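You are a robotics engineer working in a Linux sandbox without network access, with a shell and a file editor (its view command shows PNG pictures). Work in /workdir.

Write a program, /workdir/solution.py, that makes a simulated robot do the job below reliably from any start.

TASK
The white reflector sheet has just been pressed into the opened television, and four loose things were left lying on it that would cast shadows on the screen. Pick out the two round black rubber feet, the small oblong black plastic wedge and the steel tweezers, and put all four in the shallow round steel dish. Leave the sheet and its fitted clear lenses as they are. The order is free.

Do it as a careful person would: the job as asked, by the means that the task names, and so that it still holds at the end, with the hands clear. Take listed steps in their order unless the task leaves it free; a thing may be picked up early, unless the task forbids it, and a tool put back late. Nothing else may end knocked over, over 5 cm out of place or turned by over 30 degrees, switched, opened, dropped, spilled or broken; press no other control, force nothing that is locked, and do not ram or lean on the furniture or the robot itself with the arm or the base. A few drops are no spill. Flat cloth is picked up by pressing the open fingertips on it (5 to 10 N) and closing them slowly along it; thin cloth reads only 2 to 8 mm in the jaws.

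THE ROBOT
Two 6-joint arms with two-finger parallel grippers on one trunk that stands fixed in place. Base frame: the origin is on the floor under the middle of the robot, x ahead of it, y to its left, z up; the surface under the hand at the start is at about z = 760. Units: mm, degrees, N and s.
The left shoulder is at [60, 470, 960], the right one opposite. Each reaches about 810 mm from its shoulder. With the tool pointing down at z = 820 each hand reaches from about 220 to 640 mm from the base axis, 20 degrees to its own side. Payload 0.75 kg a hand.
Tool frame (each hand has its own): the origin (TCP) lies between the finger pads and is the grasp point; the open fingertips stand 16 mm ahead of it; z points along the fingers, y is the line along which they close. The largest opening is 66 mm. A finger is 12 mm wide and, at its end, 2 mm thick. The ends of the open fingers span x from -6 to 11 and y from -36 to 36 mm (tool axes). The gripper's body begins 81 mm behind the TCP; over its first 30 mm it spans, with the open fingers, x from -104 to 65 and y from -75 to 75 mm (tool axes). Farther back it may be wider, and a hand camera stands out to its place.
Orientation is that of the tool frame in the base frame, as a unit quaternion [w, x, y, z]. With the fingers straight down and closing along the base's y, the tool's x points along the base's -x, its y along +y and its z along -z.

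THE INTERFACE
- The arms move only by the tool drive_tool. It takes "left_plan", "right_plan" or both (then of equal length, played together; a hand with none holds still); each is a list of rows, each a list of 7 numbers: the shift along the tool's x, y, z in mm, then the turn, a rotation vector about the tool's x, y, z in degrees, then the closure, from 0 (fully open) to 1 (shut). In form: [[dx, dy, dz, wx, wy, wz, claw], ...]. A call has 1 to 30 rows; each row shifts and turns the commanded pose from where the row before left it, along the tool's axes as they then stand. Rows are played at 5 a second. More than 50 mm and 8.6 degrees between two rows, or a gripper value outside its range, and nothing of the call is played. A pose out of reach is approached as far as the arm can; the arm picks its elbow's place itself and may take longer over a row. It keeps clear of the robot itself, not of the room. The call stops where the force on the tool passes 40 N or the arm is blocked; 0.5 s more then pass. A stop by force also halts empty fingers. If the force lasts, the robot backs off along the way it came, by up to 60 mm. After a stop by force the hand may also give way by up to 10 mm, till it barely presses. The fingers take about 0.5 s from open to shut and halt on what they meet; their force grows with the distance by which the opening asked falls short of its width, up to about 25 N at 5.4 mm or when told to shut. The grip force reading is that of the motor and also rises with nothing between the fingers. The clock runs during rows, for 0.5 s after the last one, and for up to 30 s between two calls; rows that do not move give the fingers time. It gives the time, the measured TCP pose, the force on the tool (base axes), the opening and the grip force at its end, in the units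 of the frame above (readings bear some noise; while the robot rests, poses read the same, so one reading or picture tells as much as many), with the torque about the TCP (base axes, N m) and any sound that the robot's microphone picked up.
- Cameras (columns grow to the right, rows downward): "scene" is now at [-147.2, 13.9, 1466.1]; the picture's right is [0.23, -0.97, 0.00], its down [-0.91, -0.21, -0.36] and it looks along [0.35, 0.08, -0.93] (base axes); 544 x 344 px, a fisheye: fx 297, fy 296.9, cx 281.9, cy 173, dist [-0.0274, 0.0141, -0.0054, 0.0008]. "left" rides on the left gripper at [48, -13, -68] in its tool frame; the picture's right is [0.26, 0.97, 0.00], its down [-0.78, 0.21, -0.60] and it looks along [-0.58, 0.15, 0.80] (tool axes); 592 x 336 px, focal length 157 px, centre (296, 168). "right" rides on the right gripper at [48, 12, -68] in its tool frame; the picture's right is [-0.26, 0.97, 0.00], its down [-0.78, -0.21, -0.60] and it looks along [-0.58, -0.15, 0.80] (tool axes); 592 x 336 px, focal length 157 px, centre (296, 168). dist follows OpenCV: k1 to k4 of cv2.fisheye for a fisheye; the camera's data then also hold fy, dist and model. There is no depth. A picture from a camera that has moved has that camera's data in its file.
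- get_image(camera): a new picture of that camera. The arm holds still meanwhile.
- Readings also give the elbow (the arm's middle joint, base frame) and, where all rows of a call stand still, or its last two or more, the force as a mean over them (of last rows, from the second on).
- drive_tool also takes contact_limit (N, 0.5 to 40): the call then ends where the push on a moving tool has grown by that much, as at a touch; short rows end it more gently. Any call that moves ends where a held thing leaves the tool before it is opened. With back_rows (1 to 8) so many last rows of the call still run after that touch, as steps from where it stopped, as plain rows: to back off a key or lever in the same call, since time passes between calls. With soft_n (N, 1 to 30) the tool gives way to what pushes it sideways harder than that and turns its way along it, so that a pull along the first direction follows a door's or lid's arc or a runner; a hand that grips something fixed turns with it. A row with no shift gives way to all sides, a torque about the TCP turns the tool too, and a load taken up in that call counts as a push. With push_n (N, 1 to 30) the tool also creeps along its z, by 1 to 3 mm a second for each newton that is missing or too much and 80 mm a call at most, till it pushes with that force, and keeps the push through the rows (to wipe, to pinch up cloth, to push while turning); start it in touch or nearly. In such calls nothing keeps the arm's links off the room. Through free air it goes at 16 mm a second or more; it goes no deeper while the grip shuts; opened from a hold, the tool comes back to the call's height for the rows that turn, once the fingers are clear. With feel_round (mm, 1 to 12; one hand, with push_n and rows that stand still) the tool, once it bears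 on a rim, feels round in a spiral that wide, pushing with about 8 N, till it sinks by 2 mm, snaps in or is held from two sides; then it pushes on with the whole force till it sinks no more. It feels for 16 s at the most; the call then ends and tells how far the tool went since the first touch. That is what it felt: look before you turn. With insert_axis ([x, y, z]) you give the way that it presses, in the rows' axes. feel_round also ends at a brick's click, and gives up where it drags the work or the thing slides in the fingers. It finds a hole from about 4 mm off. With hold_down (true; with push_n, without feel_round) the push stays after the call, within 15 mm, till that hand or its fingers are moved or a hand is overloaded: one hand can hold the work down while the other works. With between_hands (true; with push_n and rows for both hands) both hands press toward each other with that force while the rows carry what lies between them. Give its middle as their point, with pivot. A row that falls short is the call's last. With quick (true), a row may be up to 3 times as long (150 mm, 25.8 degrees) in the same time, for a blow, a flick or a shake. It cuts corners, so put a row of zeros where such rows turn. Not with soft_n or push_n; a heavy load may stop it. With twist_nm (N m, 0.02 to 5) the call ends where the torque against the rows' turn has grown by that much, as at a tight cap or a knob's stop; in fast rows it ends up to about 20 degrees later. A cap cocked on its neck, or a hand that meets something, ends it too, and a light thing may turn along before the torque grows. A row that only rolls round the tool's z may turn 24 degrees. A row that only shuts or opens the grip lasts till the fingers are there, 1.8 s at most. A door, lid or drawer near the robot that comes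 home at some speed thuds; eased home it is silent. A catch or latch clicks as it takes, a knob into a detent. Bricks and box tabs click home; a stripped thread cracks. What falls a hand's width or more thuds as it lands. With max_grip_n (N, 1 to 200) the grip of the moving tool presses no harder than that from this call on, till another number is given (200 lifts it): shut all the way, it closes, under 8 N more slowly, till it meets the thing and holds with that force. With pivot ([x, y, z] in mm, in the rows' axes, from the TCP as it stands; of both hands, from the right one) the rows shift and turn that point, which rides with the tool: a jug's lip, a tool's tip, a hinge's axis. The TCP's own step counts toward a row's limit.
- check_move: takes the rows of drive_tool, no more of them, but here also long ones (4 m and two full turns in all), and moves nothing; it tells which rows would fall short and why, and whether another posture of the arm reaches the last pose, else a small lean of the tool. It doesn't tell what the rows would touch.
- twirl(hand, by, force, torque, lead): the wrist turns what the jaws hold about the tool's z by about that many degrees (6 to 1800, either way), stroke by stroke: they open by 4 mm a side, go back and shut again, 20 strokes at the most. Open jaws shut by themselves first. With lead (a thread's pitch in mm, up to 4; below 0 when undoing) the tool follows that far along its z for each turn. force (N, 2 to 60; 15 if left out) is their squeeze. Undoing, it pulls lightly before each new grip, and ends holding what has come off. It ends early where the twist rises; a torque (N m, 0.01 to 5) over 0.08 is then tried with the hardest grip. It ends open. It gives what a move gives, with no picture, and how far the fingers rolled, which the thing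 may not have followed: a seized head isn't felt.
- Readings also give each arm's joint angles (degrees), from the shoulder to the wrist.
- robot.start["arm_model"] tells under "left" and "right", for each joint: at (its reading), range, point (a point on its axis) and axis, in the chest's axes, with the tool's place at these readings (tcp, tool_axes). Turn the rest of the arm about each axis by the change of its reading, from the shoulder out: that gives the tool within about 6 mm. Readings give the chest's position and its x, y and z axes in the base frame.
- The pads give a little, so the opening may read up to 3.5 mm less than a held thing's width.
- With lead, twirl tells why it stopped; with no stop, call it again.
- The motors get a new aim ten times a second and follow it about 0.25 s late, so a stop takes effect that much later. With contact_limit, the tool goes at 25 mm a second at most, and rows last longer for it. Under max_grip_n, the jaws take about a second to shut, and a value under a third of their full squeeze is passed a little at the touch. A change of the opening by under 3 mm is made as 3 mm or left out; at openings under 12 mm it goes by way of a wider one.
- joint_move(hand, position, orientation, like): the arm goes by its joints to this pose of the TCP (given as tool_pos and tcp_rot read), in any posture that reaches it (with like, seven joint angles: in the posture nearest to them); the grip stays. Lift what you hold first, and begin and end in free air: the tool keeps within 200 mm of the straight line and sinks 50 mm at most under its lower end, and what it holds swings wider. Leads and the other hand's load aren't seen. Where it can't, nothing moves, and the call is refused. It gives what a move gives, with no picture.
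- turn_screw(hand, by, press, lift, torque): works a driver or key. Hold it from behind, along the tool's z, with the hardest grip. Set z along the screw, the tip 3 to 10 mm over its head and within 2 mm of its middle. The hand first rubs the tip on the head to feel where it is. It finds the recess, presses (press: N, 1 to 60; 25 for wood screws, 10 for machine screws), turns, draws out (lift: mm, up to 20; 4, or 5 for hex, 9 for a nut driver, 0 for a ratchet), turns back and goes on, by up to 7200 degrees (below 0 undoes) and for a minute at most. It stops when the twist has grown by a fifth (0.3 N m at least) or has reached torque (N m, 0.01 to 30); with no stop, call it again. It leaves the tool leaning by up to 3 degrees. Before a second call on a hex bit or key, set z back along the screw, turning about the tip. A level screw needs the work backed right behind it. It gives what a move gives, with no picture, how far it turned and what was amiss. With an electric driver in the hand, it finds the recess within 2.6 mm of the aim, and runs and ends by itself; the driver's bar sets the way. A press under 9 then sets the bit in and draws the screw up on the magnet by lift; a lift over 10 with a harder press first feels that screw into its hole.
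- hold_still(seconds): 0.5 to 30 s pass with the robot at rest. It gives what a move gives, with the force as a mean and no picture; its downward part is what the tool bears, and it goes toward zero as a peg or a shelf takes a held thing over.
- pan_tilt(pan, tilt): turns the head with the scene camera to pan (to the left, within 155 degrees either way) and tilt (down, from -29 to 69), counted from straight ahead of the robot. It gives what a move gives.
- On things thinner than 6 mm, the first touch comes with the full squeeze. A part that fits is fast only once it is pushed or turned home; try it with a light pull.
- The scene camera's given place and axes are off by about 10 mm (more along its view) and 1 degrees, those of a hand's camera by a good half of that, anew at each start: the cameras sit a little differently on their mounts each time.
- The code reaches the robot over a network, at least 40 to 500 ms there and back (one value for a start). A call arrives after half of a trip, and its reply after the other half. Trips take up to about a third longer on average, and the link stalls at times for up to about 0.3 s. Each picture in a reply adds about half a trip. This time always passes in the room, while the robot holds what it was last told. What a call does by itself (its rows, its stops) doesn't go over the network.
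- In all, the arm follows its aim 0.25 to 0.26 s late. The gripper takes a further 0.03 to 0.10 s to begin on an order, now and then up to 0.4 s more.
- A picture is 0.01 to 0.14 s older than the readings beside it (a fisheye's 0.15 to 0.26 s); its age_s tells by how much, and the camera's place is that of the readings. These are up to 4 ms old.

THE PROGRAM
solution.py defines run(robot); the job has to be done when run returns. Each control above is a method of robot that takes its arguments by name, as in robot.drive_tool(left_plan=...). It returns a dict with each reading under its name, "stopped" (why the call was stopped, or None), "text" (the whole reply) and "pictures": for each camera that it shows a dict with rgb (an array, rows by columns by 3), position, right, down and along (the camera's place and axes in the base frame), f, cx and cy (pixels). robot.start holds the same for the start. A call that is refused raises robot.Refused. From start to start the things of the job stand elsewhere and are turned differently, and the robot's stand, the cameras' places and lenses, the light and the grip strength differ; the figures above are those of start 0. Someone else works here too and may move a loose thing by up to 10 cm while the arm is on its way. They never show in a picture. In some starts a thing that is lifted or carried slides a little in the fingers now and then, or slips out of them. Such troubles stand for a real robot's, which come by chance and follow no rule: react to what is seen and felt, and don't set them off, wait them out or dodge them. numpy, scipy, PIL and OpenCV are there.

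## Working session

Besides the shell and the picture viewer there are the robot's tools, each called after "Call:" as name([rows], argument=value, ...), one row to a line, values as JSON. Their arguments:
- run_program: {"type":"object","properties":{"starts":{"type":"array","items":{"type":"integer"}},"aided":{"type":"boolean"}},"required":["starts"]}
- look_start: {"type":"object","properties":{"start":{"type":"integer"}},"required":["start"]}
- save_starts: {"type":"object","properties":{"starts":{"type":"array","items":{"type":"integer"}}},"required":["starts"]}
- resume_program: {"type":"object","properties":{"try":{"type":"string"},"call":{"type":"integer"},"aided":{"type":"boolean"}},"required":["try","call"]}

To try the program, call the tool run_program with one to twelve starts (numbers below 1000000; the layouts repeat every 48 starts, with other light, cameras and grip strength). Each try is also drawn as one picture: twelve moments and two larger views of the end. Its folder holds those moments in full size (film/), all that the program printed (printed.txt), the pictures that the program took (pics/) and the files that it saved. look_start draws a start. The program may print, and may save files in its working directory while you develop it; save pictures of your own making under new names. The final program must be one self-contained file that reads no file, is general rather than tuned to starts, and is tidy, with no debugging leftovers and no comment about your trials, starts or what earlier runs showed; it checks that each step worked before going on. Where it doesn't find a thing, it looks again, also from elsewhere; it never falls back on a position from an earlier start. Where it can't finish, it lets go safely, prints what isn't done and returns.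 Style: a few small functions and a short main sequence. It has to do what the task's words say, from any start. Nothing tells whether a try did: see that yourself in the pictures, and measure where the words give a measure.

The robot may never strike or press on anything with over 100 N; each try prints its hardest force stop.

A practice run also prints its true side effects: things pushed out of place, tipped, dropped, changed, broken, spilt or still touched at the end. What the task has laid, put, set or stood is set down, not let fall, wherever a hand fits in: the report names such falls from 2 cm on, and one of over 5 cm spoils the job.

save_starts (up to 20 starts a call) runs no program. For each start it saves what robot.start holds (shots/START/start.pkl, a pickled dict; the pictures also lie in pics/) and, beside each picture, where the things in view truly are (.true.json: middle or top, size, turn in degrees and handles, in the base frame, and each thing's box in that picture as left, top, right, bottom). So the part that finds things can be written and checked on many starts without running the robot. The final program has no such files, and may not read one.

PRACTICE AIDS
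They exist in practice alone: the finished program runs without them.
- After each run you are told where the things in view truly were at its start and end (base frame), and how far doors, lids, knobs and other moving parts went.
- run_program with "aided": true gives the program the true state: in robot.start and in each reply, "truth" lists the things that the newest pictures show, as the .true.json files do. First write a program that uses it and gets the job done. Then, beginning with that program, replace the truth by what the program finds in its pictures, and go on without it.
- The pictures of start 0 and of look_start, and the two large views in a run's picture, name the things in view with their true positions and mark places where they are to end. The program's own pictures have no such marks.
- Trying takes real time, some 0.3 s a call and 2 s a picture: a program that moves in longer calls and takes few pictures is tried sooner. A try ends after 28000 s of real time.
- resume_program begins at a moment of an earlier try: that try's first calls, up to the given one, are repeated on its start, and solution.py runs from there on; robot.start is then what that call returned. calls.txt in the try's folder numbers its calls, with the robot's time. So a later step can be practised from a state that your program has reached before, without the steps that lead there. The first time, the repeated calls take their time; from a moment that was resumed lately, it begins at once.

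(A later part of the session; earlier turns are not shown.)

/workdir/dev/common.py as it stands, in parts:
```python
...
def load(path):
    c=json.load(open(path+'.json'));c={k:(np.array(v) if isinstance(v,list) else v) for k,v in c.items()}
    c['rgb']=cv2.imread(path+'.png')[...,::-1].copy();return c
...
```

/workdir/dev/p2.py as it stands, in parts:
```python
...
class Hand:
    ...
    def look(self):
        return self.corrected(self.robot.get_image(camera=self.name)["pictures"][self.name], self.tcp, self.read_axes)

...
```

```bash
cd /workdir; cat > dev/lg.py <<'E'
import sys,pickle,numpy as np
sys.path.insert(0,'dev')
from scipy.spatial.transform import Rotation as Rot
np.set_printoptions(precision=1,suppress=True,linewidth=250)
SH={'black plastic wedge':'W','rubber foot':'F','steel tweezers':'T','steel screw dish':'D'}
def show(run,a=0,b=9999):
    st,L=pickle.load(open(f'runs/{run}/log.pkl','rb'))
    for i,(name,stack,kw,r,s) in enumerate(L):
        if not a<=i<=b: continue
        tag='/'.join(x for x in stack if x not in('step','drive'))
        if name=='drive_tool':
            h=s['name'];p=np.array(r[h+'_tool_pos']);rows=np.array(kw[h+'_plan'])
            nxt=next((x[4] for x in L[i+1:] if x[4] and x[4]['name']==h),s)
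            q=r[h+'_tcp_rot'];R=Rot.from_quat([*q[1:],q[0]]).as_matrix()
            print(i,'%.0f'%r['time'],h[0],tag,p,'lag',p-nxt['aim'],'r',Rot.from_matrix(R@nxt['aim_axes'].T).as_rotvec(degrees=True),'F',np.array(r[h+'_force']),'g',r[h+'_finger_gap'],(r['stopped'] or '')[:50], r.get('sound') or '')
        elif name=='get_image':
            print(i,'PIC',kw['camera'],tag,s and '%.1f'%s['sheet_z'],' '.join(SH[t['name']]+str([round(x) for x in t['centre']]).replace(' ','') for t in r.get('truth',[]) if t['name'] in SH))
        else: print(i,name,kw)
if __name__=='__main__': show(sys.argv[1],*map(int,sys.argv[2:]))
E
cat > dev/mp.py <<'E'
import sys,pickle,numpy as np,cv2
# mp.py run cols scale idx...
st,L=pickle.load(open(f'runs/{sys.argv[1]}/log.pkl','rb'));cols,scale=int(sys.argv[2]),float(sys.argv[3]);ims=[]
for i in map(int,sys.argv[4:]):
    im=list(L[i][3]['pictures'].values())[0]['rgb'][...,::-1];o=np.zeros((344,592,3),np.uint8);o[:im.shape[0],:im.shape[1]]=im
    o=cv2.resize(o,None,fx=scale,fy=scale,interpolation=cv2.INTER_CUBIC);cv2.putText(o,f'{i} '+'/'.join(L[i][1][1:3]),(3,14),0,.5,(0,160,0),2);ims.append(o)
while len(ims)%cols: ims.append(0*ims[0])
cv2.imwrite('dev/m.png',np.vstack([np.hstack(ims[i:i+cols]) for i in range(0,len(ims),cols)]))
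E
python3 dev/lg.py 005_start0 0 120
```

```text
0 pan_tilt {'pan': -5, 'tilt': 55}
1 4 l survey/park/go [ 300.7  376.  1001.5] lag [-0.2 -3.6 -1. ] r [-0.4  0.3  0.2] F [11.3 -5.7  1.5] g 65.9  
2 5 r survey/park/go [ 329.2 -329.6 1001.3] lag [-1.7 -0.1 -1.2] r [-0.1  0.4 -0. ] F [12.2  8.1  2.4] g 65.9  
3 PIC scene survey None W[441,0,777] D[464,-274,774] F[449,49,776] F[450,90,775] T[439,142,773]
4 8 r calibrate/go [392.6 -30.6 933.2] lag [ 1.  -1.3  3.7] r [-0.  -0.3 -0.4] F [-16.7 -21.8  -5.5] g 65.9  
5 PIC right calibrate/look 772.0 W[441,0,777] D[464,-274,774] F[449,49,776] F[450,90,775] T[439,142,773]
6 10 r calibrate/go [363.5  -1.  893. ] lag [1.  0.5 8.5] r [ 0.2 -0.6 -0.2] F [4.  2.6 6.3] g 65.9  
7 PIC right calibrate/look 772.0 W[441,0,777] D[464,-274,774] F[449,49,776] F[450,90,775] T[439,142,773]
8 11 r calibrate/go [426.1 -50.8 887. ] lag [-0.3 -1.2  2.5] r [-0.2 -0.4 -0.3] F [-16.6 -18.4  -1.9] g 65.9  
9 PIC right calibrate/look 772.0 W[441,0,777] D[464,-274,774] F[449,49,776] F[450,90,775] T[439,142,773]
10 12 r calibrate/go [370.6 -59.  868.7] lag [  0.1  -1.7 -15.8] r [-1.4  0.8 -0.1] F [14.1 19.1 -2.7] g 65.9  
11 PIC right calibrate/look 772.0 W[441,0,777] D[464,-274,774] F[449,49,776] F[450,90,775] T[439,142,773]
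12 14 r calibrate/go [403.7 -15.3 855.8] lag [ 0.7 -1.1  1.3] r [-0.3 -0.1 -0. ] F [-14.9 -19.9   0.4] g 65.9  
13 PIC right calibrate/look 772.0 W[441,0,777] D[464,-274,774] F[449,49,776] F[450,90,775] T[439,142,773]
14 16 r survey/park/rise [404.2 -14.4 858.9] lag [ 1.2 -0.2 -2.1] r [-0.3 -0.1 -0. ] F [-13.4 -17.6  -2.3] g 65.9  
15 18 r survey/park/go [ 331.8 -327.5  999.7] lag [ 0.9  2.  -2.8] r [ 0.1  0.5 -0. ] F [13.5  7.3  1.6] g 65.9  
16 PIC scene survey None W[441,0,777] D[464,-274,774] F[449,49,776] F[450,90,775] T[439,142,773]
17 22 r pick/go [429.2 -28.2 881.4] lag [ 0.8 -4.8  3.3] r [-0.1 -0.3 -0.3] F [-15.4 -17.1  -1.7] g 30.0  
18 PIC right pick/sight/look 770.8 W[441,0,777] D[464,-274,774] F[449,49,776] F[450,90,775] T[439,142,773]
19 23 r pick/go [445.1  -6.6 846. ] lag [ 1.7 -2.5  2.9] r [-0.  -0.  -0.1] F [-19.1 -19.5   0. ] g 30.0  
20 24 r pick/lower [444.6  -4.3 841.7] lag [ 2.2 -1.6  6.5] r [ 0.1 -0.2 -0.1] F [-1.8 -4.2  4.3] g 30.0  
21 25 r pick/lower [444.1  -4.5 834.5] lag [ 2.5 -1.9  4.7] r [-0.1 -0.1 -0. ] F [ -9.4 -11.    3.1] g 30.0  
22 25 r pick/lower [444.5  -3.4 831.9] lag [ 3.3 -1.1  6.1] r [-0.  -0.3 -0.1] F [-3.5 -5.   4.2] g 30.0  
23 PIC right pick/sight/look 770.8 W[441,0,777] D[464,-274,774] F[449,49,776] F[450,90,775] T[439,142,773]
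24 26 r pick/lower [444.9  -3.2 814.2] lag [ 3.6 -0.6  6.5] r [-0.1 -0.5 -0.2] F [-1.9 -3.3  3.6] g 30.0  
25 27 r pick/lower [443.5  -2.1 807.2] lag [2.5 0.9 7. ] r [ 0.2 -0.5  0.2] F [3.3 3.7 4.5] g 30.0  
26 28 r pick/lower [443.5  -2.3 803.7] lag [1.8 1.8 7.5] r [ 0.4 -0.5  0.4] F [3.4 4.2 5. ] g 30.0  
27 29 r pick/lower [443.7  -2.8 799.2] lag [1.3 2.3 7. ] r [ 0.5 -0.7  0.2] F [2.7 2.5 5.1] g 30.0  
28 PIC right pick/sight/look 770.8 W[441,0,777] D[464,-274,774] F[449,49,776] F[450,90,775] T[439,142,773]
29 30 r pick/lower [442.3  -4.9 792.6] lag [-0.7  0.6  3.4] r [-0.  -0.1  0.2] F [-19.5 -20.9   2.9] g 30.0  
30 31 r pick/lower [444.1  -4.4 790.7] lag [-0.5  0.1  4.5] r [-0.1 -0.3  0.2] F [-10.5 -12.9   4.1] g 30.0  
31 32 r pick/lower [444.3  -4.1 788.1] lag [-0.7 -0.2  4.9] r [-0.4 -0.1  0.3] F [-16.8 -17.4   5.5] g 30.0  
32 32 r pick/lower [445.5  -2.6 788. ] lag [0.2 0.8 7.8] r [-0.4 -0.2  0.3] F [-17.1 -18.3   7.5] g 30.2  
33 34 r pick/lower [447.4  -1.2 787.7] lag [ 2.5  2.6 10.5] r [ 0.3 -0.6 -0.1] F [ 8.7  8.5 12.2] g 30.2  
34 35 r pick/lower [447.9  -0.9 791.7] lag [0.5 0.3 3. ] r [-0.1 -0.4 -0. ] F [-19.5 -20.8   2.3] g 29.5  
35 PIC right pick/look 774.7 W[443,1,777] D[464,-274,774] F[451,50,776] F[451,91,775] T[440,143,773]
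36 36 r pick/fingers [448.   -0.7 792. ] lag [0.6 0.5 3.3] r [-0.1 -0.4  0.1] F [-8.7 -7.4  3.6] g 8.3  
37 38 r pick/rise [444.7  -3.9 837.2] lag [ -2.7  -2.7 -26.2] r [-2.   1.5  0.3] F [-1.4  0.  -8. ] g 8.3  
38 40 r pick/rise [446.1  -2.5 868.4] lag [ -1.3  -1.3 -24.4] r [-1.9  1.4  0.3] F [-0.9 -0.1 -8.1] g 8.3  
39 43 r put_in_dish/sight_dish/go [ 401.5 -300.2  872. ] lag [-0.4  3.9 -5.2] r [-0.3  1.2  0.2] F [14.   7.6 -3.4] g 8.3  
40 PIC right put_in_dish/sight_dish/look 774.7 W[396,-301,856] D[464,-274,774] F[451,50,776] F[451,91,775] T[440,143,773]
41 45 r survey/park/go [ 331.2 -327.8  997.7] lag [ 0.3  1.7 -4.8] r [-0.3  1.  -0.1] F [ 4.7  1.9 -5.9] g 65.9  
42 PIC scene survey None W[394,-303,766] D[464,-274,774] F[451,50,776] F[451,91,775] T[440,143,773]
43 48 l calibrate/go [421.5  83.4 933.7] lag [1.4 0.5 4.2] r [-0.2 -0.1  0.4] F [-14.9  17.8  -3.5] g 65.9  
44 PIC left calibrate/look 772.0 W[394,-303,766] D[464,-274,774] F[451,50,776] F[451,91,775] T[440,143,773]
45 49 l calibrate/go [452.3 104.4 893.4] lag [-0.5 -2.1  8.9] r [-0.6 -0.5  0.1] F [ 1.8 -2.2  5.2] g 65.9  
46 PIC left calibrate/look 772.0 W[394,-303,766] D[464,-274,774] F[451,50,776] F[451,91,775] T[440,143,773]
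47 51 l calibrate/go [394.8  53.2 889.5] lag [0.5 1.2 5. ] r [-0.2 -0.2 -0.1] F [-14.3  18.1  -1.9] g 65.9  
48 PIC left calibrate/look 772.0 W[394,-303,766] D[464,-274,774] F[451,50,776] F[451,91,775] T[440,143,773]
49 52 l calibrate/go [392.8 109.1 869.8] lag [ -3.5   0.5 -14.7] r [1.2 1.1 0. ] F [ 14.4 -15.9  -2.7] g 65.9  
50 PIC left calibrate/look 772.0 W[394,-303,766] D[464,-274,774] F[451,50,776] F[451,91,775] T[440,143,773]
51 54 l calibrate/go [433.8  65.9 857.1] lag [ 0.  -2.4  2.6] r [-0.2 -0.2 -0.1] F [-17.5  18.3  -0.4] g 65.9  
52 PIC left calibrate/look 772.0 W[394,-303,766] D[464,-274,774] F[451,50,776] F[451,91,775] T[440,143,773]
53 56 l pick/go [435.2  66.4 861.8] lag [ -1.5   1.3 -19.5] r [ 1.5  1.4 -0.1] F [ 10.4 -10.4  -4.2] g 40.0  
54 PIC left pick/sight/look 773.7 W[394,-303,766] D[464,-274,774] F[451,50,776] F[451,91,775] T[440,143,773]
55 57 l pick/go [454.9  46.3 849.4] lag [-0.1 -2.6  3.2] r [-0.   0.  -0.1] F [-22.2  20.1  -0.8] g 40.0  
56 58 l pick/lower [455.9  46.1 845.2] lag [ 0.8 -4.4  7.6] r [-0.3 -0.2  0. ] F [ 2.2 -3.9  4.9] g 40.0  
57 59 l pick/lower [455.2  49.  835.5] lag [ 0.7 -3.2  4.1] r [-0. -0.  0.] F [ 5.9 -6.7  3.4] g 40.0  
58 60 l pick/lower [455.7  49.1 832.6] lag [ 1.3 -3.   5.2] r [-0.2 -0.1  0. ] F [ 5.6 -5.3  4.5] g 40.0  
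59 PIC left pick/sight/look 773.7 W[394,-303,766] D[464,-274,774] F[451,50,776] F[451,91,775] T[440,143,773]
60 61 l pick/lower [456.   49.4 817.6] lag [ 2.  -3.7  7.4] r [-0.4 -0.5  0.1] F [ 3.  -3.8  5.5] g 40.0  
61 62 l pick/lower [454.9  50.1 809.6] lag [ 1.5 -3.8  7.6] r [-0.5 -0.7  0.1] F [ 2.7 -3.9  5. ] g 40.0  
62 62 l pick/lower [455.   51.6 805. ] lag [ 1.5 -2.8  7. ] r [-0.5 -0.4  0. ] F [-2.1  0.9  4. ] g 40.0  
63 63 l pick/lower [454.7  52.  800.3] lag [ 1.2 -1.9  6.3] r [-0.5 -0.3 -0. ] F [-1.2  2.3  4.6] g 40.0  
64 PIC left pick/sight/look 773.7 W[394,-303,766] D[464,-274,774] F[451,50,776] F[451,91,775] T[440,143,773]
65 65 l survey/park/rise [450.9  55.9 835.4] lag [ -2.6   2.  -23.2] r [ 1.5  1.9 -0.2] F [ 5.2 -4.  -6.4] g 40.0  
66 66 l survey/park/rise [451.1  56.2 865.1] lag [ -2.4   2.3 -23. ] r [ 1.5  1.9 -0.2] F [ 0.   0.6 -6.9] g 40.0  
67 69 l survey/park/go [ 302.   376.3 1002.2] lag [ 1.1 -3.3 -0.3] r [-0.6  0.5 -0.3] F [12.6 -5.8  2.1] g 65.9  
68 PIC scene survey None W[394,-303,766] D[464,-274,774] F[451,50,776] F[451,91,775] T[440,143,773]
69 73 l pick/go [439.5  65.8 884.9] lag [2.7 0.7 3.6] r [-0.3 -0.1  0.2] F [-18.3  17.9  -1.7] g 40.0  
70 PIC left pick/sight/look 773.7 W[394,-303,766] D[464,-274,774] F[451,50,776] F[451,91,775] T[440,143,773]
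71 74 l pick/go [455.2  49.7 850.3] lag [0.2 0.3 4.1] r [-0.2 -0.1 -0.1] F [-21.1  20.   -0.8] g 40.0  
72 75 l pick/lower [455.7  49.1 842.2] lag [ 0.8 -0.2  5.2] r [-0.3  0.1 -0.1] F [-13.9  13.6   1.4] g 40.0  
73 76 l pick/lower [456.7  47.9 839.7] lag [ 2.2 -1.6  7. ] r [-0.6 -0.2  0.1] F [-3.9  4.6  3.9] g 40.0  
74 77 l pick/lower [456.5  48.8 836.1] lag [ 3.  -1.7  7.4] r [-0.6 -0.3  0.1] F [-5.2  5.2  3.3] g 40.0  
75 78 l pick/lower [456.   48.9 833. ] lag [ 3.5 -2.   8.3] r [-0.6 -0.4  0.2] F [ 4.3 -3.2  4.7] g 40.0  
76 PIC left pick/sight/look 773.7 W[394,-303,766] D[464,-274,774] F[451,50,776] F[451,91,775] T[440,143,773]
77 78 l pick/lower [454.5  50.4 816.6] lag [ 2.6 -1.6  9.4] r [-0.6 -0.6  0.4] F [ 3.4 -2.   4.3] g 40.0  
78 79 l pick/lower [451.7  51.5 804.9] lag [-0.5 -0.7  5.3] r [-0.1  0.1  0.2] F [-14.2  14.3   3.6] g 40.0  
79 80 l pick/lower [454.2  49.4 802.6] lag [-0.1 -2.4  7. ] r [-0.4 -0.2  0.3] F [-3.3  2.3  4.8] g 40.0  
80 PIC left pick/sight/look 773.7 W[394,-303,766] D[464,-274,774] F[451,50,776] F[451,91,775] T[440,143,773]
81 81 l pick/lower [454.9  49.4 800.1] lag [-0.4 -2.7  7.5] r [-0.5 -0.4  0.1] F [ 0.7 -1.3  4.4] g 40.0  
82 82 l pick/lower [455.1  50.4 796.4] lag [-0.7 -2.   6.8] r [-0.5 -0.3  0.1] F [-8.3  7.8  4.9] g 40.0  
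83 83 l pick/lower [456.5  49.7 795.3] lag [ 0.2 -2.4  8.7] r [-0.6 -0.5  0. ] F [-21.6  19.1   5.9] g 39.9  
84 84 l pick/lower [456.7  49.4 795.2] lag [ 0.9 -2.8 11.6] r [-0.7 -0.6 -0.1] F [-6.6  5.3  9.1] g 39.9  
85 85 l pick/lower [457.   48.9 800.4] lag [ 0.3 -0.5  4.2] r [-0.5 -0.3 -0.1] F [-20.4  19.6   2.5] g 40.0  
86 PIC left pick/look 784.2 W[394,-303,766] D[464,-274,774] F[452,49,776] F[452,90,775] T[441,142,773]
87 86 l pick/fingers [457.4  48.1 801.2] lag [ 0.7 -1.3  5. ] r [-0.3 -0.1 -0.3] F [-19.3  18.5   2.1] g 17.4  
88 88 l pick/rise [455.1  51.  850.2] lag [ -1.6   1.6 -20.2] r [ 1.2  1.8 -0.3] F [-1.9  2.  -7.8] g 17.4  
89 89 l pick/rise [455.5  51.2 874.5] lag [ -1.2   1.8 -21. ] r [ 1.3  1.9 -0.3] F [-2.   0.6 -8.1] g 17.4  
90 91 l set_down/go [396.4  10.7 854.5] lag [ -0.1   2.9 -17.2] r [ 1.3  1.2 -0.1] F [  9.9 -10.8  -4.1] g 17.4  
91 92 l set_down/lower [398.2   8.2 837.5] lag [ 1.4  2.3 -9.2] r [1.1 0.7 0.2] F [ 15.2 -17.8  -1.5] g 17.4  
92 92 l set_down/lower [397.3   7.  826.2] lag [ 1.5  1.4 -4.3] r [0.7 0.3 0.1] F [ 10.8 -13.5   1.3] g 17.4  
93 93 l set_down/lower [397.1   7.1 819.1] lag [ 1.8  1.  -1.9] r [ 0.3  0.  -0. ] F [  8.5 -10.4   1.6] g 17.4  
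94 94 l set_down/lower [396.2   6.5 818.7] lag [ 1.3 -0.1  2.9] r [-0.1 -0.1  0.1] F [-5.5  7.8  1.9] g 17.4  
95 95 l set_down/lower [396.4   6.1 817.2] lag [ 1.4 -1.4  6.3] r [-0.6 -0.3  0.1] F [-1.   1.8  4. ] g 17.4  
96 96 l set_down/lower [396.    7.7 812.2] lag [ 1.  -0.9  5.3] r [-0.5 -0.4  0.1] F [-7.8 10.3  2.9] g 17.4  
97 97 l set_down/lower [395.5   8.4 807.4] lag [ 0.2 -0.3  4.5] r [-0.2 -0.2  0. ] F [-15.7  20.5   1.7] g 17.4  
98 98 l set_down/lower [395.6   8.4 804.3] lag [-0.3  0.   4.4] r [-0.1 -0.  -0. ] F [-15.8  19.    2.5] g 17.4  
99 98 l set_down/lower [395.8   7.9 801.4] lag [-0.7 -0.1  4.5] r [ 0.1  0.2 -0.1] F [-16.   19.8   3. ] g 17.4  
100 99 l set_down/lower [396.2   7.5 799.5] lag [-0.8 -0.4  5.6] r [ 0.2  0.2 -0.1] F [-15.   19.2   4.5] g 17.4  
101 100 l set_down/lower [397.2   6.1 799. ] lag [-0.  -1.9  8.1] r [-0.   0.  -0.3] F [-6.2  7.4  8. ] g 17.4  
102 101 l set_down/lower [398.1   5.4 798.9] lag [ 1.3 -3.7 11. ] r [-0.3 -0.3 -0.4] F [ 11.4 -13.2  13. ] g 17.4  
103 102 l set_down/lower [398.8   4.5 803.5] lag [ 0.7 -0.9  3.6] r [-0.2 -0.1  0. ] F [-17.3  20.8   1.3] g 17.4  
104 PIC left set_down/look 784.2 W[394,-303,766] D[464,-274,774] F[393,3,779] F[451,89,775] T[440,141,773]
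105 104 l set_down/fingers [399.1   3.9 804.4] lag [ 1.  -1.5  4.5] r [-0.2 -0.1  0. ] F [-10.5  11.    3.5] g 28.3  
106 105 l set_down/rise [395.7   8.3 849.4] lag [ -2.4   2.9 -21.5] r [ 1.6  1.7 -0.2] F [ 2.8 -2.3 -8.7] g 28.3  
107 107 l set_down/rise [396.6   7.3 874.6] lag [ -1.5   1.9 -22.2] r [ 1.6  1.7 -0.2] F [ 1.5 -1.  -8.3] g 28.3  
108 PIC left set_down/look 784.2 W[394,-303,766] D[464,-274,774] F[393,3,776] F[451,89,775] T[440,141,773]
109 110 l survey/park/go [304.4 376.4 999.6] lag [ 3.5 -3.2 -2.9] r [-0.6  0.5  0. ] F [12.7 -4.7  1.2] g 65.9  
110 PIC scene survey None W[394,-303,766] D[464,-274,774] F[393,3,776] F[451,89,775] T[440,141,773]
111 113 r pick/go [383.7 -19.7 886.4] lag [ 1.9 -0.1  4.1] r [ 0.2 -0.5 -0.3] F [-13.5 -20.1  -1.9] g 39.9  
112 PIC right pick/sight/look 774.7 W[394,-303,766] D[464,-274,774] F[393,3,776] F[451,89,775] T[440,141,773]
113 114 r pick/go [396.8  -0.6 850.4] lag [1.2 0.4 3.2] r [ 0.1 -0.5 -0.2] F [-17.3 -23.7  -1.2] g 39.9  
114 115 r pick/lower [395.9  -0.9 844.3] lag [1.1 0.3 5.7] r [-0.2 -0.3 -0.3] F [ -6.4 -10.    3.1] g 39.9  
115 116 r pick/lower [397.1   0.5 840.1] lag [2.6 1.7 6.6] r [ 0.  -0.5 -0.2] F [3.6 4.4 4.7] g 39.9  
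116 117 r pick/lower [396.2  -0.8 834.4] lag [2.6 1.3 4.9] r [-0.1 -0.6 -0.1] F [4.2 5.8 4.2] g 39.9  
117 PIC right pick/sight/look 774.7 W[394,-303,766] D[464,-274,774] F[393,3,776] F[451,89,775] T[440,141,773]
118 118 r pick/lower [395.6  -0.2 820. ] lag [2.2 1.8 8.1] r [ 0.4 -0.6 -0.1] F [2.2 3.9 5.3] g 39.9  
119 119 r pick/lower [395.5  -0.6 810.8] lag [2.  1.8 8. ] r [ 0.6 -0.7 -0. ] F [2.9 3.9 5.5] g 39.9  
120 120 r pick/lower [394.5  -2.4 802.8] lag [0.7 0.1 4. ] r [-0.1 -0.1  0. ] F [-11.3 -15.6   3. ] g 39.9  
```

```bash
cd /workdir; python3 dev/lg.py 005_start0 120 400 | grep PIC; python3 dev/mp.py 005_start0 3 1 18 23 28 35 40 64 80 86 104
```

```text
121 PIC right pick/sight/look 774.7 W[394,-303,766] D[464,-274,774] F[393,3,776] F[451,89,775] T[440,141,773]
131 PIC right pick/look 774.8 W[394,-303,766] D[464,-274,774] F[394,5,775] F[452,91,775] T[441,143,773]
136 PIC right put_in_dish/sight_dish/look 774.8 W[394,-303,766] D[464,-274,774] F[398,-301,854] F[452,91,775] T[441,143,773]
149 PIC right put_in_dish/set_down/look 774.8 W[394,-303,766] D[464,-274,774] F[474,-261,772] F[452,91,775] T[441,143,773]
153 PIC right put_in_dish/set_down/look 774.8 W[394,-303,766] D[464,-274,774] F[473,-262,770] F[452,91,775] T[441,143,773]
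155 PIC scene survey None W[394,-303,766] D[464,-274,774] F[473,-262,770] F[452,91,775] T[441,143,773]
157 PIC left pick/sight/look 784.2 W[394,-303,766] D[464,-274,774] F[473,-262,770] F[452,91,775] T[441,143,773]
163 PIC left pick/sight/look 784.2 W[394,-303,766] D[464,-274,774] F[473,-262,770] F[452,91,775] T[441,143,773]
168 PIC left pick/sight/look 784.2 W[394,-303,766] D[464,-274,774] F[473,-262,770] F[452,91,775] T[441,143,773]
178 PIC left pick/look 783.7 W[394,-303,766] D[464,-274,774] F[473,-262,770] F[452,90,775] T[441,142,773]
183 PIC scene survey None W[394,-303,766] D[464,-274,774] F[473,-262,770] F[448,91,775] T[440,143,773]
185 PIC left pick/sight/look 783.7 W[394,-303,766] D[464,-274,774] F[473,-262,770] F[448,91,775] T[440,143,773]
191 PIC left pick/sight/look 783.7 W[394,-303,766] D[464,-274,774] F[473,-262,770] F[448,91,775] T[440,143,773]
196 PIC left pick/sight/look 783.7 W[394,-303,766] D[464,-274,774] F[473,-262,770] F[448,91,775] T[440,143,773]
205 PIC left pick/look 782.7 W[394,-303,766] D[464,-274,774] F[473,-262,770] F[448,91,775] T[440,143,773]
220 PIC left set_down/look 782.7 W[394,-303,766] D[464,-274,774] F[473,-262,770] F[401,-5,778] T[441,143,773]
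224 PIC left set_down/look 782.7 W[394,-303,766] D[464,-274,774] F[473,-262,770] F[401,-4,776] T[441,143,773]
226 PIC scene survey None W[394,-303,766] D[464,-274,774] F[473,-262,770] F[401,-4,776] T[441,143,773]
228 PIC right pick/sight/look 774.8 D[464,-274,774] F[401,-4,776] T[441,143,773]
233 PIC right pick/sight/look 774.8 D[464,-274,774] F[401,-4,776] T[441,143,773]
237 PIC right pick/sight/look 774.8 D[464,-274,774] F[401,-4,776] T[441,143,773]
246 PIC right pick/look 772.1 D[464,-274,774] F[401,-4,776] T[441,143,773]
251 PIC right put_in_dish/sight_dish/look 772.1 W[394,-303,766] D[464,-274,774] F[473,-262,770] F[400,-300,854] T[441,143,773]
265 PIC right put_in_dish/set_down/look 772.1 W[393,-303,766] D[468,-275,774] F[477,-261,770] F[449,-262,772] T[441,143,773]
269 PIC right put_in_dish/set_down/look 772.1 W[393,-303,766] D[465,-274,774] F[474,-260,770] F[447,-261,770] T[441,143,773]
271 PIC scene survey None W[393,-303,766] D[465,-274,774] F[474,-260,770] F[447,-261,770] T[441,143,773]
273 PIC left pick/sight/look 782.7 W[393,-303,766] D[465,-274,774] F[474,-260,770] F[447,-261,770] T[441,143,773]
275 PIC scene survey None W[393,-303,766] D[465,-274,774] F[474,-260,770] F[447,-261,770] T[441,143,773]
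277 PIC left pick/sight/look 782.7 W[393,-303,766] D[465,-274,774] F[474,-260,770] F[447,-261,770] T[441,143,773]
279 PIC scene survey None W[393,-303,766] D[465,-274,774] F[474,-260,770] F[447,-261,770] T[441,143,773]
281 PIC left pick/sight/look 782.7 W[393,-303,766] D[465,-274,774] F[474,-260,770] F[447,-261,770] T[441,143,773]
287 PIC left pick/sight/look 782.7 W[393,-303,766] D[465,-274,774] F[474,-260,770] F[447,-261,770] T[441,143,773]
292 PIC left pick/sight/look 782.7 W[393,-303,766] D[465,-274,774] F[474,-260,770] F[447,-261,770] T[441,143,773]
300 PIC left pick/look 780.4 W[393,-303,766] D[465,-274,774] F[474,-260,770] F[447,-261,770] T[441,142,773]
316 PIC left set_down/look 780.4 W[393,-303,766] D[465,-274,774] F[474,-260,770] F[447,-261,770] T[403,35,776]
320 PIC left set_down/look 780.4 W[393,-303,766] D[465,-274,774] F[474,-260,770] F[447,-261,770] T[403,35,774]
322 PIC scene survey None W[393,-303,766] D[465,-274,774] F[474,-260,770] F[447,-261,770] T[403,35,774]
324 PIC right pick/sight/look 772.1 W[393,-303,766] D[465,-274,774] F[474,-260,770] F[447,-261,770] T[403,35,774]
326 PIC scene survey None W[393,-303,766] D[465,-274,774] F[474,-260,770] F[447,-261,770] T[403,35,774]
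328 PIC right pick/sight/look 772.1 W[393,-303,766] D[465,-274,774] F[474,-260,770] F[447,-261,770] T[403,35,774]
330 PIC scene survey None W[393,-303,766] D[465,-274,774] F[474,-260,770] F[447,-261,770] T[403,35,774]
332 PIC right pick/sight/look 772.1 W[393,-303,766] D[465,-274,774] F[474,-260,770] F[447,-261,770] T[403,35,774]
```

View /workdir/dev/m.png

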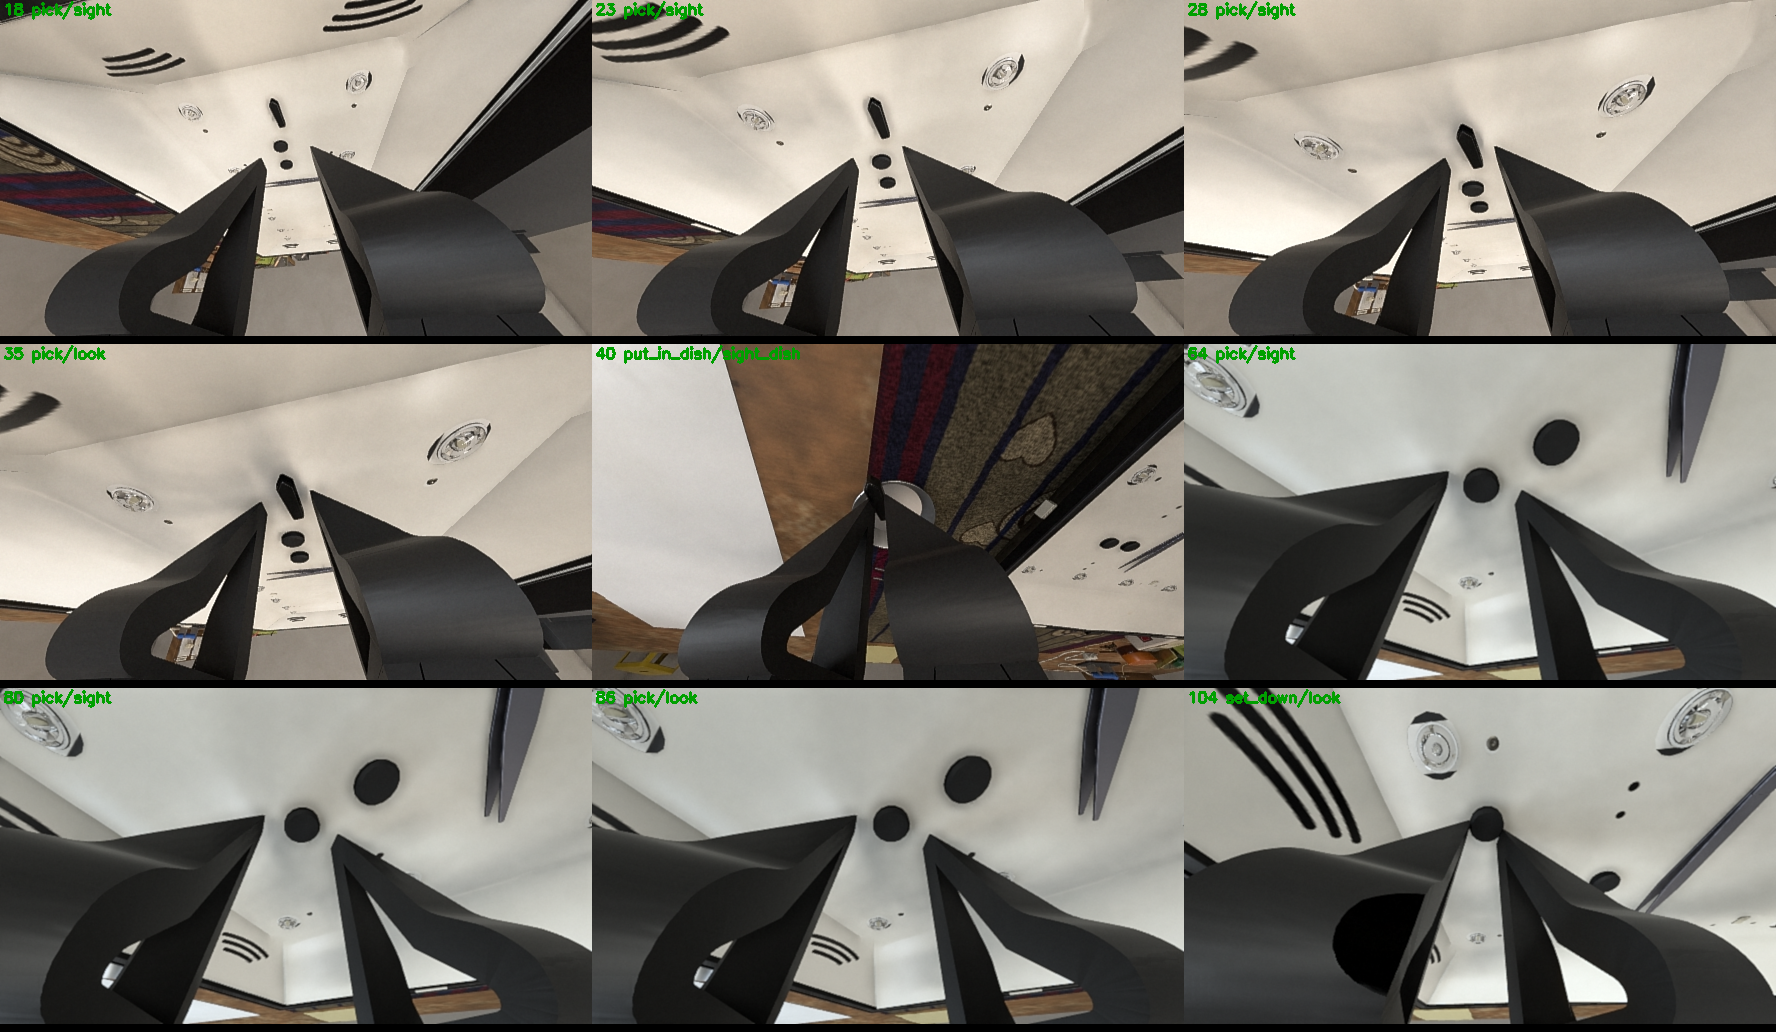

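```bash
cd /workdir; python3 dev/mp.py 005_start0 3 1 168 178 149 273 281 292 300 324 269; cp dev/m.png dev/m1.png; python3 dev/lg.py 005_start1 | grep -E 'PIC|fingers'|cut -c1-170 | head -70
```

```text
3 PIC scene survey None W[441,-50,776] D[431,-352,774] F[450,-1,776] F[450,40,775] T[439,92,773]
5 PIC right calibrate/look 772.0 W[441,-50,776] D[431,-352,774] F[450,-1,776] F[450,40,775] T[439,92,773]
7 PIC right calibrate/look 772.0 W[441,-50,776] D[431,-352,774] F[450,-1,776] F[450,40,775] T[439,92,773]
9 PIC right calibrate/look 772.0 W[441,-50,776] D[431,-352,774] F[450,-1,776] F[450,40,775] T[439,92,773]
11 PIC right calibrate/look 772.0 W[441,-50,776] D[431,-352,774] F[450,-1,776] F[450,40,775] T[439,92,773]
13 PIC right calibrate/look 772.0 W[441,-50,776] D[431,-352,774] F[450,-1,776] F[450,40,775] T[439,92,773]
15 PIC scene survey None W[441,-50,776] D[431,-352,774] F[450,-1,776] F[450,40,775] T[439,92,773]
17 PIC right pick/sight/look 770.1 W[441,-50,776] D[431,-352,774] F[450,-1,776] F[450,40,775] T[439,92,773]
23 PIC right pick/sight/look 770.1 W[441,-50,776] D[431,-352,774] F[450,-1,776] F[450,40,775] T[439,92,773]
28 PIC right pick/sight/look 770.1 W[441,-50,777] D[431,-352,774] F[450,-1,776] F[450,40,775] T[439,92,773]
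34 PIC right pick/look 775.8 W[443,-49,776] D[431,-352,774] F[451,0,776] F[451,41,775] T[440,93,773]
35 37 r pick/fingers [442.5 -40.7 792.1] lag [0.  0.3 2.1] r [ 0.  -0.1  0. ] F [-19.2 -21.5   2.7] g 8.0  
39 PIC right put_in_dish/sight_dish/look 775.8 W[362,-367,858] D[431,-352,774] F[451,0,776] F[451,41,775] T[440,93,773]
52 PIC right put_in_dish/set_down/look 775.8 W[429,-372,771] D[434,-350,774] F[451,41,775] T[440,93,773]
53 57 r put_in_dish/set_down/fingers [ 436.8 -369.1  787.6] lag [-0.9  2.   2.7] r [ 0.7 -0.  -0.1] F [-13.8  -5.2   3.5] g 17.8  
56 PIC right put_in_dish/set_down/look 775.8 W[429,-372,770] D[434,-350,774] F[451,0,776] F[451,41,775] T[440,93,773]
58 PIC scene survey None W[429,-372,770] D[434,-350,774] F[451,0,776] F[451,41,775] T[440,93,773]
60 PIC right pick/sight/look 775.8 W[429,-372,770] D[434,-350,774] F[451,0,776] F[451,41,775] T[440,93,773]
66 PIC right pick/sight/look 775.8 W[429,-372,770] D[434,-350,774] F[451,0,776] F[451,41,775] T[440,93,773]
70 PIC right pick/sight/look 775.8 W[429,-372,770] D[434,-350,774] F[451,0,776] F[451,41,775] T[440,93,773]
79 PIC right pick/look 777.2 W[429,-372,770] D[434,-350,774] F[451,0,776] F[451,41,775] T[440,93,773]
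80 83 r pick/fingers [452.3   2.1 794.3] lag [2.3 0.7 1.8] r [-0.1 -0.1  0.2] F [-12.6 -13.6   2.5] g 16.3  
84 PIC right put_in_dish/sight_dish/look 777.2 W[429,-372,770] D[434,-350,774] F[369,-364,858] F[451,41,775] T[440,93,773]
96 PIC right put_in_dish/set_down/look 777.2 W[432,-370,770] D[437,-350,774] F[447,-337,770] F[451,41,775] T[440,93,773]
97 103 r put_in_dish/set_down/fingers [ 449.  -336.6  787.3] lag [-1.   0.4  0.8] r [ 0.2 -0.2 -0.3] F [-10.3  -4.7   0.8] g 28.5  
100 PIC right put_in_dish/set_down/look 777.2 W[432,-370,770] D[437,-350,774] F[447,-337,770] F[451,41,775] T[440,93,773]
102 PIC scene survey None W[432,-370,770] D[437,-350,774] F[447,-337,770] F[451,41,775] T[440,93,773]
104 PIC right pick/sight/look 777.2 W[432,-370,770] D[437,-350,774] F[451,41,775] T[440,93,773]
110 PIC right pick/sight/look 777.2 W[432,-370,770] D[437,-350,774] F[451,41,775] T[440,93,773]
114 PIC right pick/sight/look 777.2 W[432,-370,770] D[437,-350,774] F[451,41,775] T[440,93,773]
123 PIC right pick/look 777.9 W[432,-370,770] D[437,-350,774] F[451,41,775] T[440,93,773]
124 130 r pick/fingers [449.9  38.5 797.1] lag [ 2.9 -0.4  3.5] r [-0.2 -0.1  0.2] F [-16.5 -22.5   3.5] g 0.0  
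128 PIC scene survey None W[432,-370,770] D[437,-350,774] F[455,46,775] T[440,93,773]
130 PIC left calibrate/look 772.0 D[437,-350,774] F[455,46,775] T[440,93,773]
132 PIC left calibrate/look 772.0 W[432,-370,770] D[437,-350,774] F[455,46,775] T[440,93,773]
134 PIC left calibrate/look 772.0 D[437,-350,774] F[455,46,775] T[440,93,773]
136 PIC left calibrate/look 772.0 D[437,-350,774] F[455,46,775] T[440,93,773]
138 PIC left calibrate/look 772.0 W[432,-370,770] D[437,-350,774] F[455,46,775] T[440,93,773]
140 PIC left pick/sight/look 775.2 W[432,-370,770] D[437,-350,774] F[455,46,775] T[440,93,773]
145 PIC left pick/sight/look 775.2 D[437,-350,774] F[455,46,775] T[440,93,773]
149 PIC left pick/sight/look 775.2 D[437,-350,774] F[455,46,775] T[440,93,773]
158 PIC left pick/look 778.7 D[437,-350,774] F[456,44,775] T[441,92,773]
159 165 l pick/fingers [458.1  45.6 795.8] lag [-1.  -2.6  4.5] r [-0.4 -0.1  0. ] F [-2.5  3.5  3.4] g 0.0  
163 PIC scene survey None D[437,-350,774] F[459,45,775] T[441,92,773]
165 PIC left pick/sight/look 778.7 D[437,-350,774] F[459,45,775] T[441,92,773]
170 PIC left pick/sight/look 778.7 D[437,-350,774] F[459,45,775] T[441,92,773]
175 PIC left pick/sight/look 778.7 D[437,-350,774] F[459,45,775] T[441,92,773]
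183 PIC left pick/look 778.2 D[437,-350,774] F[459,44,775] T[441,92,773]
184 191 l pick/fingers [462.1  46.5 795.9] lag [ 0.3 -2.4  4.9] r [-0.6 -0.4 -0.2] F [ 5.7 -6.2  4.4] g 0.0  
188 PIC scene survey None D[437,-350,774] F[462,48,775] T[441,92,773]
190 PIC left pick/sight/look 778.2 D[437,-350,774] F[462,48,775] T[441,92,773]
196 PIC left pick/sight/look 778.2 D[437,-350,774] F[462,48,775] T[441,92,773]
200 PIC left pick/sight/look 778.2 D[437,-350,774] F[462,48,775] T[441,92,773]
211 PIC left pick/look 778.4 D[437,-350,774] F[462,48,775] T[441,91,773]
212 221 l pick/fingers [465.2  49.2 795.8] lag [ 2.2 -2.1  4.2] r [-0.5 -0.1 -0.2] F [ 10.6 -10.3   5. ] g 0.0  
216 PIC scene survey None D[437,-350,774] F[462,49,775] T[441,92,773]
218 PIC left pick/sight/look 778.4 D[437,-350,774] F[462,49,775] T[441,92,773]
224 PIC left pick/sight/look 778.4 D[437,-350,774] F[462,49,775] T[441,92,773]
228 PIC left pick/sight/look 778.4 D[437,-350,774] F[462,49,775] T[441,92,773]
237 PIC left pick/look 778.8 D[437,-350,774] F[462,49,775] T[441,92,773]
238 248 l pick/fingers [461.7  48.9 796.3] lag [-0.9 -2.3  5. ] r [-0.4 -0.1  0.1] F [-17.7  17.8   2.5] g 0.0  
242 PIC scene survey None D[437,-350,774] F[460,47,775] T[442,92,773]
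244 PIC left pick/sight/look 778.8 D[437,-350,774] F[460,47,775] T[442,92,773]
250 PIC left pick/sight/look 778.8 D[437,-350,774] F[460,47,775] T[442,92,773]
254 PIC left pick/sight/look 778.8 D[437,-350,774] F[460,47,775] T[442,92,773]
264 PIC left pick/look 778.5 D[437,-350,774] F[460,47,775] T[442,92,773]
265 276 l pick/fingers [463.1  49.  796. ] lag [ 1.3 -1.6  4.5] r [-0.3 -0.3 -0.1] F [-6.6  8.2  4.2] g 0.0  
269 PIC scene survey None D[437,-350,774] F[462,48,775] T[442,92,773]
271 PIC left pick/sight/look 778.5 D[437,-350,774] F[462,48,775] T[442,92,773]
276 PIC left pick/sight/look 778.5 D[437,-350,774] F[462,48,775] T[442,92,773]
```

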